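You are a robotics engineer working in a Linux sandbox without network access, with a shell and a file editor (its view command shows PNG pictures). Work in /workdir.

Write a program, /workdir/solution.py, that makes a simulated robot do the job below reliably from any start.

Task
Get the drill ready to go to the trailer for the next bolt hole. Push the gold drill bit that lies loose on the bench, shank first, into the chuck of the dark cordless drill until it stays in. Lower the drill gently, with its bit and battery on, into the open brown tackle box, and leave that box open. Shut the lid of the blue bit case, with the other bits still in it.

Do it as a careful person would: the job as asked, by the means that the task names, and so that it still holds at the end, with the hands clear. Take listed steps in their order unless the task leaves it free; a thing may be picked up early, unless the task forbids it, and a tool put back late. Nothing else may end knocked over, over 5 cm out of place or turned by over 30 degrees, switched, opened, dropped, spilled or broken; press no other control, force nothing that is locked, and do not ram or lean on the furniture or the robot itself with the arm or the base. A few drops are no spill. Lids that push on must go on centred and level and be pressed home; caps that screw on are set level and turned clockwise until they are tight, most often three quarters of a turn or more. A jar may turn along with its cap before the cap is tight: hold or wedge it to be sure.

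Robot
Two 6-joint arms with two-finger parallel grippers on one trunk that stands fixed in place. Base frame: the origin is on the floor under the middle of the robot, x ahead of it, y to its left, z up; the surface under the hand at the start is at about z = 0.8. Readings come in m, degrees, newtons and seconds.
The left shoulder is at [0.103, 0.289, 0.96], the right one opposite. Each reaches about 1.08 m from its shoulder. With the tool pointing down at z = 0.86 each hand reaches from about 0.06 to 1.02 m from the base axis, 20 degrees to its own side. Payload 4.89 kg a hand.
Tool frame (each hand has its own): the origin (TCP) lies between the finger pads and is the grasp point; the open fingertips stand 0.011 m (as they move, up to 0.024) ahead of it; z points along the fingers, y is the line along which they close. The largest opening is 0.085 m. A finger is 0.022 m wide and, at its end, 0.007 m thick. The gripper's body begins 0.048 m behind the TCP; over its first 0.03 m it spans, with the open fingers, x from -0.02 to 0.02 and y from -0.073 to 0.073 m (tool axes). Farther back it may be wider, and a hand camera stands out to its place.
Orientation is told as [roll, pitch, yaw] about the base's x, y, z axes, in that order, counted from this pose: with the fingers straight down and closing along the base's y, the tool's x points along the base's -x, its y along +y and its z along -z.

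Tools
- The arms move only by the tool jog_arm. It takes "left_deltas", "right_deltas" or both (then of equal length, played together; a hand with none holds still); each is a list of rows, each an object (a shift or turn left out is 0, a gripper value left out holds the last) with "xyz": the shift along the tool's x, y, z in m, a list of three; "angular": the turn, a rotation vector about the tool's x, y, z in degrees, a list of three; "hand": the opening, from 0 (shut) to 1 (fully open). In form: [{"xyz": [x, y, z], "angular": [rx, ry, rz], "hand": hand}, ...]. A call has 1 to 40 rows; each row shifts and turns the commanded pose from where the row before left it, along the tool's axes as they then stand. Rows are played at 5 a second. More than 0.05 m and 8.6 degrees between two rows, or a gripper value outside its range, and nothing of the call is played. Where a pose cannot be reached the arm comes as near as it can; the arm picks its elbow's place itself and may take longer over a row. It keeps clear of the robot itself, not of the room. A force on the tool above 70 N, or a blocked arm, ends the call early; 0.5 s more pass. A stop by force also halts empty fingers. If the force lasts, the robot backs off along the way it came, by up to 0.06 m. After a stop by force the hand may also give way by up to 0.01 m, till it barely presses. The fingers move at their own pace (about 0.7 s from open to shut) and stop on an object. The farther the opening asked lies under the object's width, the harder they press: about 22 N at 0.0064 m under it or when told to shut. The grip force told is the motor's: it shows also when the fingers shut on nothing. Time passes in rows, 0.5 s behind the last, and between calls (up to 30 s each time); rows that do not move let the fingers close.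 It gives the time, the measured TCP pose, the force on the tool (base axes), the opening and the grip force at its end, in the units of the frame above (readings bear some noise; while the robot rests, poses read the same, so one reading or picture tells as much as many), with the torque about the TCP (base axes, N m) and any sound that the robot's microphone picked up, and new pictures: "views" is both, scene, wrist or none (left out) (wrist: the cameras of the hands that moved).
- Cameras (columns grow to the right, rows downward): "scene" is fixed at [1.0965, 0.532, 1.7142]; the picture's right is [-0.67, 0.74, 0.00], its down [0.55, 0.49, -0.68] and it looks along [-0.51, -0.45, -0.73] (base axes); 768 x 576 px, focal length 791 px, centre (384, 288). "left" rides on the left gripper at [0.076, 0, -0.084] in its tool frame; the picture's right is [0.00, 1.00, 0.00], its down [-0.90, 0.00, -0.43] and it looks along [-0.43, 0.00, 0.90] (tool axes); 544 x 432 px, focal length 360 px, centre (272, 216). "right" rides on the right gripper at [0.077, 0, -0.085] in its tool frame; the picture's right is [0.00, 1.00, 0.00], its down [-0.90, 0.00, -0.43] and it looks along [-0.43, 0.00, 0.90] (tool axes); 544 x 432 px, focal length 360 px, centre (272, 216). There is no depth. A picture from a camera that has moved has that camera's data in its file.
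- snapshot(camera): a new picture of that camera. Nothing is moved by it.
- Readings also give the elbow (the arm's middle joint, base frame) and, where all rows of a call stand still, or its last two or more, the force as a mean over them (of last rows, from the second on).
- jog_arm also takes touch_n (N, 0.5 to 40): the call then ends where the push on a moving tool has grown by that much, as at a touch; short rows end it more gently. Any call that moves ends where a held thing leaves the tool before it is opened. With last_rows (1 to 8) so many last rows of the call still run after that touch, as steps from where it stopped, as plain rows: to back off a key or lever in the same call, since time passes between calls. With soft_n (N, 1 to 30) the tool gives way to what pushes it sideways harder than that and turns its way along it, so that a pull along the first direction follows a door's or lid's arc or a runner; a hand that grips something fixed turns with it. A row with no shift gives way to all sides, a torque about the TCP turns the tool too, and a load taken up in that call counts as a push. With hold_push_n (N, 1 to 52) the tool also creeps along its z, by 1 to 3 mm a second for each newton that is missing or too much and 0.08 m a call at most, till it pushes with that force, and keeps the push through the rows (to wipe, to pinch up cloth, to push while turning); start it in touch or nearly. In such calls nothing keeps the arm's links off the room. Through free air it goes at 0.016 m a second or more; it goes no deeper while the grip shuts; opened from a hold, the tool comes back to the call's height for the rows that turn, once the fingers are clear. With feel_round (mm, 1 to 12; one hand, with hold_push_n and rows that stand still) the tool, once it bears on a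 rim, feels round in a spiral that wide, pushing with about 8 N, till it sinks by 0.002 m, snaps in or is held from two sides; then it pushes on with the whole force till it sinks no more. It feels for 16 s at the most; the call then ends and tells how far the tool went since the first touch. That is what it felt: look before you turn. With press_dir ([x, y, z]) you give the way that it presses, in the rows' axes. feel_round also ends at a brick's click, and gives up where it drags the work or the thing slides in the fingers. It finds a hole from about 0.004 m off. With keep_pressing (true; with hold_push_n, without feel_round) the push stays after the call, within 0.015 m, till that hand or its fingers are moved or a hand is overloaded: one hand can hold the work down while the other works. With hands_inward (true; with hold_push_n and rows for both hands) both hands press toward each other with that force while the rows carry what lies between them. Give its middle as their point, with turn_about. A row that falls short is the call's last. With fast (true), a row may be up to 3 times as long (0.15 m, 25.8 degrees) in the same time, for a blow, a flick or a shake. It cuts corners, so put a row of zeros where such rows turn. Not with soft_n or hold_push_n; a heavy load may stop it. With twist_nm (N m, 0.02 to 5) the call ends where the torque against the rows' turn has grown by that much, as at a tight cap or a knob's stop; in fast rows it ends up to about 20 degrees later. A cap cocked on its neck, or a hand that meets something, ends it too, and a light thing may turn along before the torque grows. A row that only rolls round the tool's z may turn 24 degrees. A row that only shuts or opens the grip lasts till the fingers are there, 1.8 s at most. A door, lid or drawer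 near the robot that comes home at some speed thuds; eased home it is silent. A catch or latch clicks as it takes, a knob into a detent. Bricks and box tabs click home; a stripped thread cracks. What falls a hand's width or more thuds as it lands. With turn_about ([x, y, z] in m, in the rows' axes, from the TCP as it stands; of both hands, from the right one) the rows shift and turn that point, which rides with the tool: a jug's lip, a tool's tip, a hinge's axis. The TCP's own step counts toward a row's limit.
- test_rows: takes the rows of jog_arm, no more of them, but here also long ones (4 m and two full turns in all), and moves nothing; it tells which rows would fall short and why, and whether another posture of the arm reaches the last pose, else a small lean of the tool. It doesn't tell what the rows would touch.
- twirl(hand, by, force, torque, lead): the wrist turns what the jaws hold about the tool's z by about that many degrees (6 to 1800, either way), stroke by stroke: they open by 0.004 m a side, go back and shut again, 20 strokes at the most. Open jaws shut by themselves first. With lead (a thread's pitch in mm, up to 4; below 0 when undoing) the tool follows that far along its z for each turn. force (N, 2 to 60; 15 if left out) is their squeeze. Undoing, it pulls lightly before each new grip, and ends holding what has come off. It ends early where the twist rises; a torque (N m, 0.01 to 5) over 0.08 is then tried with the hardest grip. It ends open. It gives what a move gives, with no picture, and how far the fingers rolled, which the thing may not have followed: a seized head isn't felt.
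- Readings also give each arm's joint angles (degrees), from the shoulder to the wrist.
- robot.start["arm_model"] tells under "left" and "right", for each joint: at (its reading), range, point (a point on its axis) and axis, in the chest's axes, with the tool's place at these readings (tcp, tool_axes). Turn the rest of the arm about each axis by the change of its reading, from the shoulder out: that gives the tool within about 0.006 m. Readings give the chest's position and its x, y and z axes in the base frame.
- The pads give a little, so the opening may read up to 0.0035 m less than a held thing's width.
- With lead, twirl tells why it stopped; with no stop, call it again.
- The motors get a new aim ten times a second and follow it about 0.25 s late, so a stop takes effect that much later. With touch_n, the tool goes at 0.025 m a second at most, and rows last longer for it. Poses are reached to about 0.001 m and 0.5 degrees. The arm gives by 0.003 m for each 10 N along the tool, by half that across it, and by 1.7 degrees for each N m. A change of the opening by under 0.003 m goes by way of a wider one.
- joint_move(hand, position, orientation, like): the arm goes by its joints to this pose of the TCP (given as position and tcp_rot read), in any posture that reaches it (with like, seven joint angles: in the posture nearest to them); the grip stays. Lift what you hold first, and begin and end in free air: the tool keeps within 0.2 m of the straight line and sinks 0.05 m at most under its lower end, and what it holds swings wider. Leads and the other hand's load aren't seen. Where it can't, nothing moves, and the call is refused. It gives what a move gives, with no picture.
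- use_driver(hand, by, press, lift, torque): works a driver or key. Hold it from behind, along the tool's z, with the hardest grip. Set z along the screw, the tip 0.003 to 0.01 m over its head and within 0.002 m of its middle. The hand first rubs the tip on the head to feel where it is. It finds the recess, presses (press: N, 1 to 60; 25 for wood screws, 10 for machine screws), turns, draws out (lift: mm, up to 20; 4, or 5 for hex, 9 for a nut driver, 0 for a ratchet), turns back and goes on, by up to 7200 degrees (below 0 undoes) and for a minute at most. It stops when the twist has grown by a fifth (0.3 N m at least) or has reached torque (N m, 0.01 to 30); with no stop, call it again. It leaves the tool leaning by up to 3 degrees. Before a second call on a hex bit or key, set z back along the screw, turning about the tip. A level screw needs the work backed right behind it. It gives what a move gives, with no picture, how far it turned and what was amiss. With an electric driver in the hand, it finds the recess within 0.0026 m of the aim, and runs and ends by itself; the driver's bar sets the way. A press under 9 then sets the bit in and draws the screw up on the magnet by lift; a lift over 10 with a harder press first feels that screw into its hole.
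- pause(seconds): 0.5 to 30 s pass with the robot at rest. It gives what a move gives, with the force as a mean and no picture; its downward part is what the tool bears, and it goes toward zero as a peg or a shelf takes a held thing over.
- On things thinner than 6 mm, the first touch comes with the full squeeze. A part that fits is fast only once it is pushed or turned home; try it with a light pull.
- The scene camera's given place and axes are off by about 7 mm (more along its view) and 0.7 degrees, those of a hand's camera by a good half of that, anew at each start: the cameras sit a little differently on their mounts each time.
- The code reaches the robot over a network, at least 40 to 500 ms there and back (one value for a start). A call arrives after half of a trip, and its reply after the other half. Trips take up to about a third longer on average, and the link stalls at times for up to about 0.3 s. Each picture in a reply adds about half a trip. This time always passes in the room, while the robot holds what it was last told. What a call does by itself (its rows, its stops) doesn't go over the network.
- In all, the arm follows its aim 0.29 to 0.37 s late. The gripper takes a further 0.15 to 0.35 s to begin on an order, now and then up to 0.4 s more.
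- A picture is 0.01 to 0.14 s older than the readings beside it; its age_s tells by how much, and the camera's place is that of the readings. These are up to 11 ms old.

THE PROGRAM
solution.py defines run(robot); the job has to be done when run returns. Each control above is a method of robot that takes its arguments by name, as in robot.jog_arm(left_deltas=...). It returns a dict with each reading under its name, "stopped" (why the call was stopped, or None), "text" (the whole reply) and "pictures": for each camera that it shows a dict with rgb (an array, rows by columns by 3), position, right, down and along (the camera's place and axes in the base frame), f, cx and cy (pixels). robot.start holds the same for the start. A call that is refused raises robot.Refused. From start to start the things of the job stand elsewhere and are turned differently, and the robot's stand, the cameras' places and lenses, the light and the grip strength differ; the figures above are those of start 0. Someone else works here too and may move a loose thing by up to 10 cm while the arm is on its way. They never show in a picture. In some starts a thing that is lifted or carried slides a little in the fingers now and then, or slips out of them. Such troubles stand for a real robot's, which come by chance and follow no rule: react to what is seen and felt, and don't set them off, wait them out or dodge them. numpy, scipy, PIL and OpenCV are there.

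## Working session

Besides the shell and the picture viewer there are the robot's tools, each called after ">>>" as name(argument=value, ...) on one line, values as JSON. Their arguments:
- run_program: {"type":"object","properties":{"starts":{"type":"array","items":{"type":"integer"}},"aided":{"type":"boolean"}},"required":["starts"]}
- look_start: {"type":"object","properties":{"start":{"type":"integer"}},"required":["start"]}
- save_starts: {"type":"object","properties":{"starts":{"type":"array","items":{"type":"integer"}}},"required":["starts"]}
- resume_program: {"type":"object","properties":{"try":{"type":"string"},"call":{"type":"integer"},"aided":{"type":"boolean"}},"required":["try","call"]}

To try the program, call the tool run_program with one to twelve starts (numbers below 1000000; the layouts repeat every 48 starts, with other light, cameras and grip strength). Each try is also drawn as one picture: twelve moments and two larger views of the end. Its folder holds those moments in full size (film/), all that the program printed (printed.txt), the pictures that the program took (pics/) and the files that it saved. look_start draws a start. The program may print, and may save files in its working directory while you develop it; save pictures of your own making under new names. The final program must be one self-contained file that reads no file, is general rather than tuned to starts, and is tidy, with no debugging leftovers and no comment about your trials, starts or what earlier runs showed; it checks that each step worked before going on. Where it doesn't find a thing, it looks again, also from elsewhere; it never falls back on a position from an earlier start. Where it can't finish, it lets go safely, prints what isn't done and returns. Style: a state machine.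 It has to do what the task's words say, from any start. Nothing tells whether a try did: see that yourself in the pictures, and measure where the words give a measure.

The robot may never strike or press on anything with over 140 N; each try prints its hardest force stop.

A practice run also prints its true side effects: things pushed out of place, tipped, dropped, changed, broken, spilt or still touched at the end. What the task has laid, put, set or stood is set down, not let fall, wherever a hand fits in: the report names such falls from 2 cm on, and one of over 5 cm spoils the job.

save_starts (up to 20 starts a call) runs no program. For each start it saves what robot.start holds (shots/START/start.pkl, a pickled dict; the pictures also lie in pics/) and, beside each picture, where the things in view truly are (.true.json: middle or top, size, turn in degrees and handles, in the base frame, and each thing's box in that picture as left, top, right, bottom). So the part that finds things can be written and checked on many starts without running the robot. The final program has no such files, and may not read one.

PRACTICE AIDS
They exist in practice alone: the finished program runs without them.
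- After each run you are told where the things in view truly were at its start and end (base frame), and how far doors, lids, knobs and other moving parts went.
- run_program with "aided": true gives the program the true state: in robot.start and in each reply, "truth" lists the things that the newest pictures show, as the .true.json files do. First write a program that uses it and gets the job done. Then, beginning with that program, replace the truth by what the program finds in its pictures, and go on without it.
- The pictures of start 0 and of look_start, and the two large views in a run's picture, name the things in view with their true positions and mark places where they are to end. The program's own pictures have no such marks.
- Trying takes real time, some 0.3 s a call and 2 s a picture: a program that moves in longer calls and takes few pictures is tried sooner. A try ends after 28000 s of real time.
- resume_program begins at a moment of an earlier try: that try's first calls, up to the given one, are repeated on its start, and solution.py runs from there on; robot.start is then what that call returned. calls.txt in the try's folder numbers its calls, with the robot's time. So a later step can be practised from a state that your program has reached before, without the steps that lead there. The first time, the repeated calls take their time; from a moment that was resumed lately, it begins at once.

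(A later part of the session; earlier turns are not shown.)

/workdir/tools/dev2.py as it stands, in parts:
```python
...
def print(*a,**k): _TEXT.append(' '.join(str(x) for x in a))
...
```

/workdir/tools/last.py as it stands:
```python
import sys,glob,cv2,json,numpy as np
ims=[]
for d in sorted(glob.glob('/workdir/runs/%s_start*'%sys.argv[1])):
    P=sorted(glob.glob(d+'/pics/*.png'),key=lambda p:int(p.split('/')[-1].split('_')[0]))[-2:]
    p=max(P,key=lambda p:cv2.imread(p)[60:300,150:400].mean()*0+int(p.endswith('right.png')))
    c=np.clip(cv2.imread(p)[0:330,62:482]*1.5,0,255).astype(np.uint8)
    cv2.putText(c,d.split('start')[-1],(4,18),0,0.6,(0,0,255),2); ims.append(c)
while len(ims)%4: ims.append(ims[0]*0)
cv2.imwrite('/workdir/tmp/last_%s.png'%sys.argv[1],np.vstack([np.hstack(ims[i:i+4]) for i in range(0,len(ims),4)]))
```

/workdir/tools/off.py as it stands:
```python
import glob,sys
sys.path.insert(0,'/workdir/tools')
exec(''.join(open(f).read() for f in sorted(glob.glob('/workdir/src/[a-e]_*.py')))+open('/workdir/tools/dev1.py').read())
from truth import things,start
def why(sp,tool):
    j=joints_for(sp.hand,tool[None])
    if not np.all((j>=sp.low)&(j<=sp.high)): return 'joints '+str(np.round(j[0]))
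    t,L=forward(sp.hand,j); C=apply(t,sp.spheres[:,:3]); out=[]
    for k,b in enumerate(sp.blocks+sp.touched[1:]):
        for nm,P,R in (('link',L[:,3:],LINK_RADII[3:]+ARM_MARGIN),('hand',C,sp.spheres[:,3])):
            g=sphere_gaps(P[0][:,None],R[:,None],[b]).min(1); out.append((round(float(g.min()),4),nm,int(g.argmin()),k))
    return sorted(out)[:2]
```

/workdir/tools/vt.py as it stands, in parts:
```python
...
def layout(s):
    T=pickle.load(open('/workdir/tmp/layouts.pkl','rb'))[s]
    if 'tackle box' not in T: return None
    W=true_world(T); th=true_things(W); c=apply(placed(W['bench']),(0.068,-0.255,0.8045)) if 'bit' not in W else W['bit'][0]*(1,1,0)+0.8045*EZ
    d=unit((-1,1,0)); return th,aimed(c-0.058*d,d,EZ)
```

```bash
cd /workdir && python - <<'E'
__name__='x'
exec(open('/workdir/tmp/q1.py').read())
import os,json
used={int(d.split('start')[-1]) for d in os.listdir('runs')}|{int(d) for d in os.listdir('shots') if d.isdigit()}
side=[s for s in range(48) if layout(s) and layout(s)[0]['drill'].rest]; none=[s for s in range(48) if not layout(s)]
print(side,none)
rng=np.random.default_rng(777)
order=side+[s for s in (4,35,23) if s not in side]; order+=[int(s) for s in rng.permutation(48) if s not in order]
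N=[int(48*rng.integers(2000,20000)+s) for s in order]; assert not used&set(N)
for k in range(0,48,12): print(N[k:k+12],order[k:k+12])
json.dump(N,open('tmp/numbers.json','w'))
E
```

```text
[25, 28, 30, 33] [0, 14, 17, 31]
[601801, 768124, 249966, 160257, 945412, 210083, 135143, 237914, 561341, 364714, 949985, 211631] [25, 28, 30, 33, 4, 35, 23, 26, 29, 10, 17, 47]
[412534, 232287, 773607, 133403, 181683, 397880, 843933, 192139, 915922, 229933, 192343, 752202] [22, 15, 39, 11, 3, 8, 45, 43, 34, 13, 7, 42]
[223868, 293112, 247480, 495828, 193333, 693401, 342854, 696198, 309967, 829017, 377185, 833109] [44, 24, 40, 36, 37, 41, 38, 6, 31, 9, 1, 21]
[694565, 449964, 945520, 373022, 733603, 876434, 813236, 157314, 470624, 791616, 339147, 763918] [5, 12, 16, 14, 19, 2, 20, 18, 32, 0, 27, 46]
```

>>> run_program(starts=[601801,768124,249966,160257,945412,210083,135143,237914,561341,364714,949985,211631])

```text
start 601801: the program ran to its end; ended at 979 s after 410 calls; force stops 0; side effects: none; picture: runs/076_start601801/film.png
truly, at the start (base frame, m): drill chuck middle [0.704, -0.072, 0.828], turned to -6.3 degrees (shut 0.0, open 360.0); black cordless drill middle [0.704, 0.023, 0.832], turned -140.0 degrees; tackle box top [0.832, -0.237, 0.804], turned -89.0 degrees; blue bit case lid middle [0.702, 0.317, 0.888], turned to 111.9 degrees (shut 0.0, open 112.0); drill speed switch middle [0.63, -0.039, 0.826], slid to 0.0 (shut 0.0, open 0.01); large drill bit middle [0.47, -0.045, 0.805], turned -135.0 degrees; drill clutch ring middle [0.68, -0.043, 0.828], turned to 0.0 degrees (shut 0.0, open 120.0); tackle box lid middle [0.833, -0.379, 1.136], turned to 98.0 degrees (shut 0.0, open 98.0); drill direction switch middle [0.686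, 0.002, 0.835], slid to 0.005 (shut -0.005, open 0.005); drill trigger middle [0.713, -0.002, 0.831], slid to -0.0 (shut 0.0, open 0.008); brown tackle box middle [0.832, -0.241, 0.895], turned -89.0 degrees
truly, at the end (base frame, m): drill chuck middle [0.889, -0.257, 0.952], turned to -5.2 degrees (shut 0.0, open 360.0); black cordless drill middle [0.856, -0.247, 0.864], turned -110.0 degrees; tackle box top [0.832, -0.237, 0.804], turned -89.0 degrees; blue bit case lid middle [0.78, 0.239, 0.826], turned to -0.0 degrees (shut 0.0, open 112.0)
truly, parts that move: drill chuck turns from 0 (shut) to 360 (open) degrees: -6.3 at the start, -6.3 to -5.1 on the way, -5.2 at the end; blue bit case lid turns from 0 (shut) to 112 (open) degrees: 111.9 at the start, -0 to 111.9 on the way, -0 at the end; drill speed switch slides from 0 (shut) to 10 (open) mm: 0 at the start, 0 to 0 on the way, 0 at the end; drill clutch ring turns from 0 (shut) to 120 (open) degrees: 0 at the start, 0 to 0 on the way, 0 at the end; tackle box lid turns from 0 (shut) to 98 (open) degrees: 98 at the start, 98 to 98 on the way, 98 at the end; drill direction switch slides from -5 (shut) to 5 (open) mm: 5 at the start, 5 to 5 on the way, 5 at the end; drill trigger slides from 0 (shut) to 8 (open) mm: -0 at the start, -0 to -0 on the way, -0 at the end; blue bit case latch slides from 0 (shut) to 22 (open) mm: 0 at the start, 0 to 0 on the way, -0 at the end
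The job is done.

start 768124: the program ran to its end; ended at 985 s after 453 calls; force stops 0; side effects: none; picture: runs/076_start768124/film.png
truly, at the start (base frame, m): drill chuck middle [0.558, 0.042, 0.828], turned to 1.4 degrees (shut 0.0, open 360.0); black cordless drill middle [0.613, 0.12, 0.832], turned -175.0 degrees; tackle box top [0.78, -0.165, 0.804], turned 120.0 degrees; blue bit case lid middle [0.703, 0.387, 0.888], turned to 111.9 degrees (shut 0.0, open 112.0); tackle box lid middle [0.709, -0.042, 1.136], turned to 98.0 degrees (shut 0.0, open 98.0); brown tackle box middle [0.778, -0.161, 0.895], turned 120.0 degrees; drill speed switch middle [0.516, 0.111, 0.826], slid to 0.0 (shut 0.0, open 0.01); drill direction switch middle [0.585, 0.113, 0.835], slid to 0.005 (shut -0.005, open 0.005); drill clutch ring middle [0.555, 0.079, 0.828], turned to 0.0 degrees (shut 0.0, open 120.0); drill battery middle [0.734, 0.086, 0.838], turned -175.0 degrees; large drill bit middle [0.47, 0.025, 0.805], turned -135.0 degrees; drill trigger middle [0.605, 0.094, 0.831], slid to -0.0 (shut 0.0, open 0.008)
truly, at the end (base frame, m): drill chuck middle [0.808, -0.096, 0.952], turned to 0.3 degrees (shut 0.0, open 360.0); black cordless drill middle [0.795, -0.127, 0.864], turned -24.0 degrees; tackle box top [0.78, -0.165, 0.804], turned 120.0 degrees; blue bit case lid middle [0.781, 0.31, 0.826], turned to -0.0 degrees (shut 0.0, open 112.0)
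truly, parts that move: drill chuck turns from 0 (shut) to 360 (open) degrees: 1.4 at the start, -0.6 to 1.4 on the way, 0.3 at the end; blue bit case lid turns from 0 (shut) to 112 (open) degrees: 111.9 at the start, -0 to 111.9 on the way, -0 at the end; tackle box lid turns from 0 (shut) to 98 (open) degrees: 98 at the start, 98 to 98 on the way, 98 at the end; drill speed switch slides from 0 (shut) to 10 (open) mm: 0 at the start, 0 to 0 on the way, 0 at the end; drill direction switch slides from -5 (shut) to 5 (open) mm: 5 at the start, 5 to 5 on the way, 5 at the end; drill clutch ring turns from 0 (shut) to 120 (open) degrees: 0 at the start, 0 to 0 on the way, 0 at the end; drill trigger slides from 0 (shut) to 8 (open) mm: -0 at the start, -0 to -0 on the way, -0 at the end; blue bit case latch slides from 0 (shut) to 22 (open) mm: 0 at the start, 0 to 0 on the way, 0 at the end
Setback: stopped in row 8 (right hand): the held thing left the tool; the commanded pose is now the measured one
The job is done.

start 249966: the program ran to its end; ended at 910 s after 418 calls; force stops 0; side effects: none; picture: runs/076_start249966/film.png
truly, at the start (base frame, m): drill chuck middle [0.517, 0.112, 0.828], turned to 1.4 degrees (shut 0.0, open 360.0); black cordless drill middle [0.602, 0.155, 0.832], turned 157.0 degrees; tackle box top [0.952, -0.154, 0.804], turned 25.0 degrees; blue bit case lid middle [0.773, 0.316, 0.888], turned to 112.0 degrees (shut 0.0, open 112.0); large drill bit middle [0.54, -0.045, 0.805], turned -135.0 degrees
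truly, at the end (base frame, m): drill chuck middle [0.97, -0.079, 0.952], turned to 0.3 degrees (shut 0.0, open 360.0); black cordless drill middle [0.963, -0.113, 0.864], turned -11.0 degrees; tackle box top [0.952, -0.154, 0.804], turned 25.0 degrees; blue bit case lid middle [0.851, 0.238, 0.826], turned to -0.0 degrees (shut 0.0, open 112.0)
truly, parts that move: drill chuck turns from 0 (shut) to 360 (open) degrees: 1.4 at the start, -0.1 to 1.4 on the way, 0.3 at the end; blue bit case lid turns from 0 (shut) to 112 (open) degrees: 112 at the start, -0 to 112 on the way, -0 at the end; drill direction switch slides from -5 (shut) to 5 (open) mm: 4.9 at the start, 4.9 to 5 on the way, 5 at the end; drill clutch ring turns from 0 (shut) to 120 (open) degrees: 0 at the start, 0 to 0 on the way, 0 at the end; drill trigger slides from 0 (shut) to 8 (open) mm: -0 at the start, -0 to -0 on the way, -0 at the end; blue bit case latch slides from 0 (shut) to 22 (open) mm: 0 at the start, 0 to 0 on the way, -0 at the end; drill speed switch slides from 0 (shut) to 10 (open) mm: 0 at the start, 0 to 0 on the way, 0 at the end; tackle box lid turns from 0 (shut) to 98 (open) degrees: 98 at the start, 98 to 98 on the way, 98 at the end
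The job is done.

start 160257: the program ran to its end; ended at 855 s after 409 calls; force stops 0; side effects: none; picture: runs/076_start160257/film.png
truly, at the start (base frame, m): drill chuck middle [0.627, -0.05, 0.828], turned to -2.0 degrees (shut 0.0, open 360.0); black cordless drill middle [0.65, 0.042, 0.832], turned -154.0 degrees; tackle box top [0.761, -0.233, 0.804], turned 178.0 degrees; blue bit case lid middle [0.739, 0.282, 0.888], turned to 112.0 degrees (shut 0.0, open 112.0); tackle box lid middle [0.619, -0.228, 1.136], turned to 98.0 degrees (shut 0.0, open 98.0); brown tackle box middle [0.757, -0.233, 0.895], turned 178.0 degrees; large drill bit middle [0.505, -0.081, 0.805], turned -135.0 degrees; drill clutch ring middle [0.611, -0.017, 0.828], turned to 0.0 degrees (shut 0.0, open 120.0); drill speed switch middle [0.563, -0.001, 0.826], slid to 0.0 (shut 0.0, open 0.01); drill direction switch middle [0.627, 0.026, 0.835], slid to 0.005 (shut -0.005, open 0.005); drill trigger middle [0.653, 0.016, 0.831], slid to -0.0 (shut 0.0, open 0.008)
truly, at the end (base frame, m): drill chuck middle [0.801, -0.166, 0.952], turned to -0.1 degrees (shut 0.0, open 360.0); black cordless drill middle [0.779, -0.191, 0.864], turned -42.0 degrees; blue bit case lid middle [0.817, 0.204, 0.826], turned to -0.0 degrees (shut 0.0, open 112.0)
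truly, parts that move: drill chuck turns from 0 (shut) to 360 (open) degrees: -2 at the start, -2 to 1 on the way, -0.1 at the end; blue bit case lid turns from 0 (shut) to 112 (open) degrees: 112 at the start, -0 to 112 on the way, -0 at the end; tackle box lid turns from 0 (shut) to 98 (open) degrees: 98 at the start, 97.9 to 98 on the way, 97.9 at the end; drill clutch ring turns from 0 (shut) to 120 (open) degrees: 0 at the start, 0 to 0 on the way, 0 at the end; drill speed switch slides from 0 (shut) to 10 (open) mm: 0 at the start, 0 to 0 on the way, 0 at the end; drill direction switch slides from -5 (shut) to 5 (open) mm: 5 at the start, 5 to 5 on the way, 5 at the end; drill trigger slides from 0 (shut) to 8 (open) mm: -0 at the start, -0 to -0 on the way, -0 at the end; blue bit case latch slides from 0 (shut) to 22 (open) mm: 0 at the start, 0 to 0 on the way, 0 at the end
The job is done.

start 945412: the program ran to its end; ended at 761 s after 341 calls; force stops 0; side effects: none; picture: runs/076_start945412/film.png
truly, at the start (base frame, m): drill chuck middle [0.628, 0.216, 0.948], turned to -0.0 degrees (shut 0.0, open 360.0); black cordless drill middle [0.647, 0.188, 0.86], turned 35.0 degrees; blue bit case lid middle [0.773, 0.316, 0.888], turned to 112.0 degrees (shut 0.0, open 112.0); drill speed switch middle [0.595, 0.263, 0.891], slid to 0.0 (shut 0.0, open 0.01); drill clutch ring middle [0.621, 0.226, 0.913], turned to 0.0 degrees (shut 0.0, open 120.0); tackle box lid middle [0.831, -0.215, 1.136], turned to 98.0 degrees (shut 0.0, open 98.0); large drill bit middle [0.54, -0.045, 0.805], turned -135.0 degrees; drill direction switch middle [0.637, 0.211, 0.873], slid to 0.005 (shut -0.005, open 0.005); drill trigger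 middle [0.647, 0.188, 0.886], slid to -0.0 (shut 0.0, open 0.008)
truly, at the end (base frame, m): drill chuck middle [0.931, -0.163, 0.952], turned to -0.1 degrees (shut 0.0, open 360.0); black cordless drill middle [0.924, -0.129, 0.864], turned -168.0 degrees; tackle box top [0.909, -0.096, 0.804], turned -123.0 degrees; blue bit case lid middle [0.851, 0.238, 0.826], turned to -0.0 degrees (shut 0.0, open 112.0)
truly, parts that move: drill chuck turns from 0 (shut) to 360 (open) degrees: -0 at the start, -0.2 to 0.2 on the way, -0.1 at the end; blue bit case lid turns from 0 (shut) to 112 (open) degrees: 112 at the start, -0 to 112 on the way, -0 at the end; drill speed switch slides from 0 (shut) to 10 (open) mm: 0 at the start, 0 to 0 on the way, 0 at the end; drill clutch ring turns from 0 (shut) to 120 (open) degrees: 0 at the start, 0 to 0 on the way, 0 at the end; tackle box lid turns from 0 (shut) to 98 (open) degrees: 98 at the start, 98 to 98 on the way, 98 at the end; drill direction switch slides from -5 (shut) to 5 (open) mm: 5 at the start, 5 to 5 on the way, 5 at the end; drill trigger slides from 0 (shut) to 8 (open) mm: -0 at the start, -0 to -0 on the way, -0 at the end; blue bit case latch slides from 0 (shut) to 22 (open) mm: 0 at the start, 0 to 0 on the way, 0 at the end
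The job is done.

start 210083: the program ran to its end; ended at 622 s after 294 calls; force stops 0; side effects: none; picture: runs/076_start210083/film.png
truly, at the start (base frame, m): drill chuck middle [0.411, 0.026, 0.948], turned to -0.0 degrees (shut 0.0, open 360.0); black cordless drill middle [0.433, 0.052, 0.86], turned 138.0 degrees; tackle box top [0.886, -0.132, 0.804], turned -106.0 degrees; blue bit case lid middle [0.702, 0.316, 0.888], turned to 112.0 degrees (shut 0.0, open 112.0); drill clutch ring middle [0.403, 0.017, 0.913], turned to 0.0 degrees (shut 0.0, open 120.0); tackle box lid middle [0.846, -0.268, 1.136], turned to 98.0 degrees (shut 0.0, open 98.0); drill trigger middle [0.433, 0.051, 0.886], slid to -0.0 (shut 0.0, open 0.008); drill direction switch middle [0.413, 0.037, 0.873], slid to 0.005 (shut -0.005, open 0.005); large drill bit middle [0.47, -0.045, 0.805], turned -135.0 degrees; drill battery middle [0.518, 0.146, 0.864], turned 138.0 degrees; brown tackle box middle [0.885, -0.136, 0.895], turned -106.0 degrees
truly, at the end (base frame, m): drill chuck middle [0.96, -0.108, 0.952], turned to 0.3 degrees (shut 0.0, open 360.0); black cordless drill middle [0.93, -0.124, 0.864], turned -63.0 degrees; tackle box top [0.886, -0.132, 0.804], turned -106.0 degrees; blue bit case lid middle [0.78, 0.238, 0.826], turned to -0.0 degrees (shut 0.0, open 112.0)
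truly, parts that move: drill chuck turns from 0 (shut) to 360 (open) degrees: -0 at the start, -0 to 0.4 on the way, 0.3 at the end; blue bit case lid turns from 0 (shut) to 112 (open) degrees: 112 at the start, -0 to 112 on the way, -0 at the end; drill clutch ring turns from 0 (shut) to 120 (open) degrees: 0 at the start, 0 to 0 on the way, 0 at the end; tackle box lid turns from 0 (shut) to 98 (open) degrees: 98 at the start, 98 to 98 on the way, 98 at the end; drill trigger slides from 0 (shut) to 8 (open) mm: -0 at the start, -0 to -0 on the way, -0 at the end; drill direction switch slides from -5 (shut) to 5 (open) mm: 5 at the start, 5 to 5 on the way, 5 at the end; drill speed switch slides from 0 (shut) to 10 (open) mm: 0 at the start, 0 to 0 on the way, 0 at the end; blue bit case latch slides from 0 (shut) to 22 (open) mm: 0 at the start, 0 to 0 on the way, 0 at the end
The job is done.

start 135143: the program ran to its end; ended at 590 s after 279 calls; force stops 0; side effects: none; picture: runs/076_start135143/film.png
truly, at the start (base frame, m): drill chuck middle [0.65, 0.099, 0.948], turned to -0.0 degrees (shut 0.0, open 360.0); black cordless drill middle [0.668, 0.07, 0.86], turned 31.0 degrees; tackle box top [0.972, -0.08, 0.804], turned -37.0 degrees; blue bit case lid middle [0.737, 0.352, 0.888], turned to 112.0 degrees (shut 0.0, open 112.0); drill speed switch middle [0.62, 0.148, 0.891], slid to 0.0 (shut 0.0, open 0.01); drill clutch ring middle [0.644, 0.109, 0.913], turned to 0.0 degrees (shut 0.0, open 120.0); drill direction switch middle [0.659, 0.093, 0.873], slid to 0.005 (shut -0.005, open 0.005); drill trigger middle [0.667, 0.07, 0.886], slid to -0.0 (shut 0.0, open 0.008); large drill bit middle [0.505, -0.01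, 0.805], turned -135.0 degrees
truly, at the end (base frame, m): drill chuck middle [0.968, 0.002, 0.952], turned to 0.1 degrees (shut 0.0, open 360.0); black cordless drill middle [0.968, -0.032, 0.864], turned -1.0 degrees; blue bit case lid middle [0.815, 0.274, 0.826], turned to -0.0 degrees (shut 0.0, open 112.0)
truly, parts that move: drill chuck turns from 0 (shut) to 360 (open) degrees: -0 at the start, -0 to 0.2 on the way, 0.1 at the end; blue bit case lid turns from 0 (shut) to 112 (open) degrees: 112 at the start, -0 to 112 on the way, -0 at the end; drill speed switch slides from 0 (shut) to 10 (open) mm: 0 at the start, 0 to 0 on the way, 0 at the end; drill clutch ring turns from 0 (shut) to 120 (open) degrees: 0 at the start, 0 to 0 on the way, 0 at the end; drill direction switch slides from -5 (shut) to 5 (open) mm: 5 at the start, 5 to 5 on the way, 5 at the end; drill trigger slides from 0 (shut) to 8 (open) mm: -0 at the start, -0 to -0 on the way, -0 at the end; blue bit case latch slides from 0 (shut) to 22 (open) mm: 0 at the start, 0 to 0 on the way, 0 at the end; tackle box lid turns from 0 (shut) to 98 (open) degrees: 98 at the start, 98 to 98 on the way, 98 at the end
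The job is done.

start 237914: the program ran to its end; ended at 971 s after 375 calls; force stops 0; side effects: none; picture: runs/076_start237914/film.png
truly, at the start (base frame, m): drill chuck middle [0.473, 0.253, 0.948], turned to -0.0 degrees (shut 0.0, open 360.0); black cordless drill middle [0.485, 0.221, 0.86], turned 20.0 degrees; tackle box top [0.694, -0.115, 0.804], turned 134.0 degrees; blue bit case lid middle [0.702, 0.387, 0.888], turned to 112.0 degrees (shut 0.0, open 112.0); brown tackle box middle [0.692, -0.112, 0.895], turned 134.0 degrees; tackle box lid middle [0.596, -0.012, 1.136], turned to 98.0 degrees (shut 0.0, open 98.0); drill clutch ring middle [0.469, 0.264, 0.913], turned to 0.0 degrees (shut 0.0, open 120.0); drill speed switch middle [0.454, 0.307, 0.891], slid to 0.0 (shut 0.0, open 0.01); drill trigger middle [0.485, 0.222, 0.886], slid to -0.0 (shut 0.0, open 0.008); drill direction switch middle [0.481, 0.246, 0.873], slid to 0.005 (shut -0.005, open 0.005); large drill bit middle [0.47, 0.025, 0.805], turned -135.0 degrees
truly, at the end (base frame, m): drill chuck middle [0.703, -0.041, 0.952], turned to 0.0 degrees (shut 0.0, open 360.0); black cordless drill middle [0.698, -0.075, 0.864], turned -10.0 degrees; blue bit case lid middle [0.78, 0.309, 0.826], turned to -0.0 degrees (shut 0.0, open 112.0)
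truly, parts that move: drill chuck turns from 0 (shut) to 360 (open) degrees: -0 at the start, -0.3 to -0 on the way, 0 at the end; blue bit case lid turns from 0 (shut) to 112 (open) degrees: 112 at the start, -0 to 112 on the way, -0 at the end; tackle box lid turns from 0 (shut) to 98 (open) degrees: 98 at the start, 98 to 98 on the way, 98 at the end; drill clutch ring turns from 0 (shut) to 120 (open) degrees: 0 at the start, 0 to 0 on the way, 0 at the end; drill speed switch slides from 0 (shut) to 10 (open) mm: 0 at the start, 0 to 0 on the way, 0 at the end; drill trigger slides from 0 (shut) to 8 (open) mm: -0 at the start, -0 to -0 on the way, -0 at the end; drill direction switch slides from -5 (shut) to 5 (open) mm: 5 at the start, 5 to 5 on the way, 5 at the end; blue bit case latch slides from 0 (shut) to 22 (open) mm: 0 at the start, 0 to 0 on the way, 0 at the end
Setback: stopped in row 1 (left hand): the held thing left the tool; the commanded pose is now the measured one
The job is done.

start 561341: the program ran to its end; ended at 758 s after 381 calls; force stops 0; side effects: none; picture: runs/076_start561341/film.png
truly, at the start (base frame, m): drill chuck middle [0.528, 0.271, 0.948], turned to -0.0 degrees (shut 0.0, open 360.0); black cordless drill middle [0.51, 0.242, 0.86], turned -30.0 degrees; tackle box top [0.947, -0.177, 0.804], turned 68.0 degrees; blue bit case lid middle [0.737, 0.352, 0.888], turned to 112.0 degrees (shut 0.0, open 112.0); drill clutch ring middle [0.534, 0.282, 0.913], turned to 0.0 degrees (shut 0.0, open 120.0); drill speed switch middle [0.556, 0.321, 0.891], slid to 0.0 (shut 0.0, open 0.01); drill trigger middle [0.511, 0.242, 0.886], slid to -0.0 (shut 0.0, open 0.008); drill battery middle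 [0.447, 0.132, 0.864], turned -30.0 degrees; drill direction switch middle [0.527, 0.26, 0.873], slid to 0.005 (shut -0.005, open 0.005); large drill bit middle [0.505, -0.01, 0.805], turned -135.0 degrees
truly, at the end (base frame, m): drill chuck middle [1.014, -0.158, 0.952], turned to 0.5 degrees (shut 0.0, open 360.0); black cordless drill middle [0.981, -0.166, 0.864], turned -77.0 degrees; tackle box top [0.947, -0.177, 0.804], turned 68.0 degrees; blue bit case lid middle [0.815, 0.274, 0.826], turned to -0.0 degrees (shut 0.0, open 112.0)
truly, parts that move: drill chuck turns from 0 (shut) to 360 (open) degrees: -0 at the start, -0.1 to 0.5 on the way, 0.5 at the end; blue bit case lid turns from 0 (shut) to 112 (open) degrees: 112 at the start, -0 to 112 on the way, -0 at the end; drill clutch ring turns from 0 (shut) to 120 (open) degrees: 0 at the start, 0 to 0 on the way, 0 at the end; drill speed switch slides from 0 (shut) to 10 (open) mm: 0 at the start, 0 to 0 on the way, 0 at the end; drill trigger slides from 0 (shut) to 8 (open) mm: -0 at the start, -0 to -0 on the way, -0 at the end; drill direction switch slides from -5 (shut) to 5 (open) mm: 5 at the start, 5 to 5 on the way, 5 at the end; blue bit case latch slides from 0 (shut) to 22 (open) mm: 0 at the start, 0 to 0 on the way, 0 at the end; tackle box lid turns from 0 (shut) to 98 (open) degrees: 98 at the start, 98 to 98 on the way, 98 at the end
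Setback: stopped in row 13 (left hand): the held thing left the tool; the commanded pose is now the measured one
Setback: stopped in row 10 (left hand): the held thing left the tool; the commanded pose is now the measured one
The job is done.

start 364714: the program ran to its end; ended at 613 s after 277 calls; force stops 0; side effects: none; picture: runs/076_start364714/film.png
truly, at the start (base frame, m): drill chuck middle [0.524, 0.097, 0.948], turned to -0.0 degrees (shut 0.0, open 360.0); black cordless drill middle [0.55, 0.075, 0.86], turned 48.0 degrees; blue bit case lid middle [0.702, 0.316, 0.888], turned to 112.0 degrees (shut 0.0, open 112.0); drill battery middle [0.645, -0.009, 0.864], turned 48.0 degrees; drill trigger middle [0.549, 0.075, 0.886], slid to -0.0 (shut 0.0, open 0.008); drill clutch ring middle [0.515, 0.105, 0.913], turned to 0.0 degrees (shut 0.0, open 120.0); drill speed switch middle [0.482, 0.135, 0.891], slid to 0.0 (shut 0.0, open 0.01); drill direction switch middle [0.535, 0.095, 0.873], slid to 0.005 (shut -0.005, open 0.005); large drill bit middle [0.47, -0.045, 0.805], turned -135.0 degrees; thickest drill bit middle [0.736, 0.203, 0.809], turned -135.0 degrees; thick drill bit middle [0.759, 0.219, 0.808], turned -135.0 degrees; brown tackle box middle [0.857, -0.206, 0.895], turned -6.0 degrees; blue bit case middle [0.776, 0.243, 0.811], turned -135.0 degrees; medium drill bit middle [0.785, 0.233, 0.807], turned -135.0 degrees; thin drill bit middle [0.807, 0.251, 0.806], turned -135.0 degrees; thinnest drill bit middle [0.83, 0.267, 0.806], turned -135.0 degrees
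truly, at the end (base frame, m): drill chuck middle [0.905, -0.153, 0.952], turned to 0.3 degrees (shut 0.0, open 360.0); black cordless drill middle [0.882, -0.178, 0.864], turned -42.0 degrees; tackle box top [0.854, -0.206, 0.804], turned -6.0 degrees; blue bit case lid middle [0.78, 0.238, 0.826], turned to -0.0 degrees (shut 0.0, open 112.0)
truly, parts that move: drill chuck turns from 0 (shut) to 360 (open) degrees: -0 at the start, -0 to 0.3 on the way, 0.3 at the end; blue bit case lid turns from 0 (shut) to 112 (open) degrees: 112 at the start, -0 to 112 on the way, -0 at the end; drill trigger slides from 0 (shut) to 8 (open) mm: -0 at the start, -0 to -0 on the way, -0 at the end; drill clutch ring turns from 0 (shut) to 120 (open) degrees: 0 at the start, 0 to 0 on the way, 0 at the end; drill speed switch slides from 0 (shut) to 10 (open) mm: 0 at the start, 0 to 0 on the way, 0 at the end; drill direction switch slides from -5 (shut) to 5 (open) mm: 5 at the start, 5 to 5 on the way, 5 at the end; blue bit case latch slides from 0 (shut) to 22 (open) mm: 0 at the start, 0 to 0 on the way, 0 at the end; tackle box lid turns from 0 (shut) to 98 (open) degrees: 98 at the start, 98 to 98 on the way, 98 at the end
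The job is done.

start 949985: the program ran to its end; ended at 701 s after 345 calls; force stops 0; side effects: none; picture: runs/076_start949985/film.png
truly, at the start (base frame, m): drill chuck middle [0.778, -0.022, 0.948], turned to -0.0 degrees (shut 0.0, open 360.0); black cordless drill middle [0.802, 0.003, 0.86], turned 135.0 degrees; tackle box top [0.912, -0.261, 0.804], turned 13.0 degrees; blue bit case lid middle [0.737, 0.281, 0.888], turned to 112.0 degrees (shut 0.0, open 112.0); drill speed switch middle [0.738, -0.063, 0.891], slid to 0.0 (shut 0.0, open 0.01); drill clutch ring middle [0.77, -0.03, 0.913], turned to 0.0 degrees (shut 0.0, open 120.0); large drill bit middle [0.505, -0.081, 0.805], turned -135.0 degrees; thickest drill bit middle [0.771, 0.168, 0.809], turned -135.0 degrees; drill trigger middle [0.801, 0.002, 0.886], slid to -0.0 (shut 0.0, open 0.008); drill direction switch middle [0.781, -0.011, 0.873], slid to 0.005 (shut -0.005, open 0.005); thick drill bit middle [0.795, 0.184, 0.808], turned -135.0 degrees; brown tackle box middle [0.915, -0.26, 0.895], turned 13.0 degrees; blue bit case middle [0.811, 0.207, 0.811], turned -135.0 degrees; medium drill bit middle [0.82, 0.198, 0.807], turned -135.0 degrees
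truly, at the end (base frame, m): drill chuck middle [0.969, -0.305, 0.952], turned to 0.0 degrees (shut 0.0, open 360.0); black cordless drill middle [0.944, -0.282, 0.864], turned -131.0 degrees; tackle box top [0.912, -0.261, 0.804], turned 13.0 degrees; blue bit case lid middle [0.815, 0.203, 0.826], turned to -0.0 degrees (shut 0.0, open 112.0)
truly, parts that move: drill chuck turns from 0 (shut) to 360 (open) degrees: -0 at the start, -0.4 to 0.1 on the way, 0 at the end; blue bit case lid turns from 0 (shut) to 112 (open) degrees: 112 at the start, -0 to 112 on the way, -0 at the end; drill speed switch slides from 0 (shut) to 10 (open) mm: 0 at the start, 0 to 0 on the way, 0 at the end; drill clutch ring turns from 0 (shut) to 120 (open) degrees: 0 at the start, 0 to 0 on the way, 0 at the end; drill trigger slides from 0 (shut) to 8 (open) mm: -0 at the start, -0 to -0 on the way, -0 at the end; drill direction switch slides from -5 (shut) to 5 (open) mm: 5 at the start, 5 to 5 on the way, 5 at the end; blue bit case latch slides from 0 (shut) to 22 (open) mm: 2.9 at the start, 2.9 to 2.9 on the way, 2.9 at the end; tackle box lid turns from 0 (shut) to 98 (open) degrees: 98 at the start, 98 to 98 on the way, 98 at the end
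The job is done.

start 211631: the program ran to its end; ended at 608 s after 271 calls; force stops 0; side effects: none; picture: runs/076_start211631/film.png
truly, at the start (base frame, m): drill chuck middle [0.632, 0.073, 0.948], turned to -0.0 degrees (shut 0.0, open 360.0); black cordless drill middle [0.612, 0.1, 0.86], turned -142.0 degrees; blue bit case lid middle [0.702, 0.316, 0.888], turned to 112.0 degrees (shut 0.0, open 112.0); tackle box lid middle [0.702, -0.074, 1.136], turned to 98.0 degrees (shut 0.0, open 98.0); drill battery middle [0.534, 0.2, 0.864], turned -142.0 degrees; drill clutch ring middle [0.64, 0.063, 0.913], turned to 0.0 degrees (shut 0.0, open 120.0); drill trigger middle [0.612, 0.099, 0.886], slid to -0.0 (shut 0.0, open 0.008); drill speed switch middle [0.668, 0.028, 0.891], slid to 0.0 (shut 0.0, open 0.01); large drill bit middle [0.47, -0.045, 0.805], turned -135.0 degrees; thickest drill bit middle [0.736, 0.203, 0.809], turned -135.0 degrees; drill direction switch middle [0.623, 0.077, 0.873], slid to 0.005 (shut -0.005, open 0.005); thick drill bit middle [0.759, 0.219, 0.808], turned -135.0 degrees; blue bit case middle [0.776, 0.243, 0.811], turned -135.0 degrees; medium drill bit middle [0.785, 0.233, 0.807], turned -135.0 degrees; thin drill bit middle [0.807, 0.251, 0.806], turned -135.0 degrees; thinnest drill bit middle [0.83, 0.267, 0.806], turned -135.0 degrees
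truly, at the end (base frame, m): drill chuck middle [0.811, -0.07, 0.952], turned to -0.0 degrees (shut 0.0, open 360.0); black cordless drill middle [0.814, -0.103, 0.864], turned 6.0 degrees; blue bit case lid middle [0.78, 0.238, 0.826], turned to -0.0 degrees (shut 0.0, open 112.0)
truly, parts that move: drill chuck turns from 0 (shut) to 360 (open) degrees: -0 at the start, -0 to 0.3 on the way, -0 at the end; blue bit case lid turns from 0 (shut) to 112 (open) degrees: 112 at the start, -0 to 112 on the way, -0 at the end; tackle box lid turns from 0 (shut) to 98 (open) degrees: 98 at the start, 98 to 98 on the way, 98 at the end; drill clutch ring turns from 0 (shut) to 120 (open) degrees: 0 at the start, 0 to 0 on the way, 0 at the end; drill trigger slides from 0 (shut) to 8 (open) mm: -0 at the start, -0 to -0 on the way, -0 at the end; drill speed switch slides from 0 (shut) to 10 (open) mm: 0 at the start, 0 to 0 on the way, 0 at the end; drill direction switch slides from -5 (shut) to 5 (open) mm: 5 at the start, 5 to 5 on the way, 5 at the end; blue bit case latch slides from 0 (shut) to 22 (open) mm: 0 at the start, 0 to 0 on the way, 0 at the end
The job is done.
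```

```bash
cd /workdir; python tools/last.py 076; python tools/ends.py 076; cat tools/ends.py
```

```text
import sys,glob,cv2,numpy as np
ims=[]
for d in sorted(glob.glob('/workdir/runs/%s_start*'%sys.argv[1])):
    im=cv2.imread(d+'/film.png'); c=im[600:1000,53:586].copy()
    c=cv2.resize(c,(426,320),interpolation=cv2.INTER_AREA)
    cv2.putText(c,d.split('start')[-1],(4,18),0,0.6,(0,0,255),2); ims.append(c)
while len(ims)%4: ims.append(ims[0]*0)
cv2.imwrite('/workdir/tmp/ends_%s.png'%sys.argv[1],np.vstack([np.hstack(ims[i:i+4]) for i in range(0,len(ims),4)]))
```

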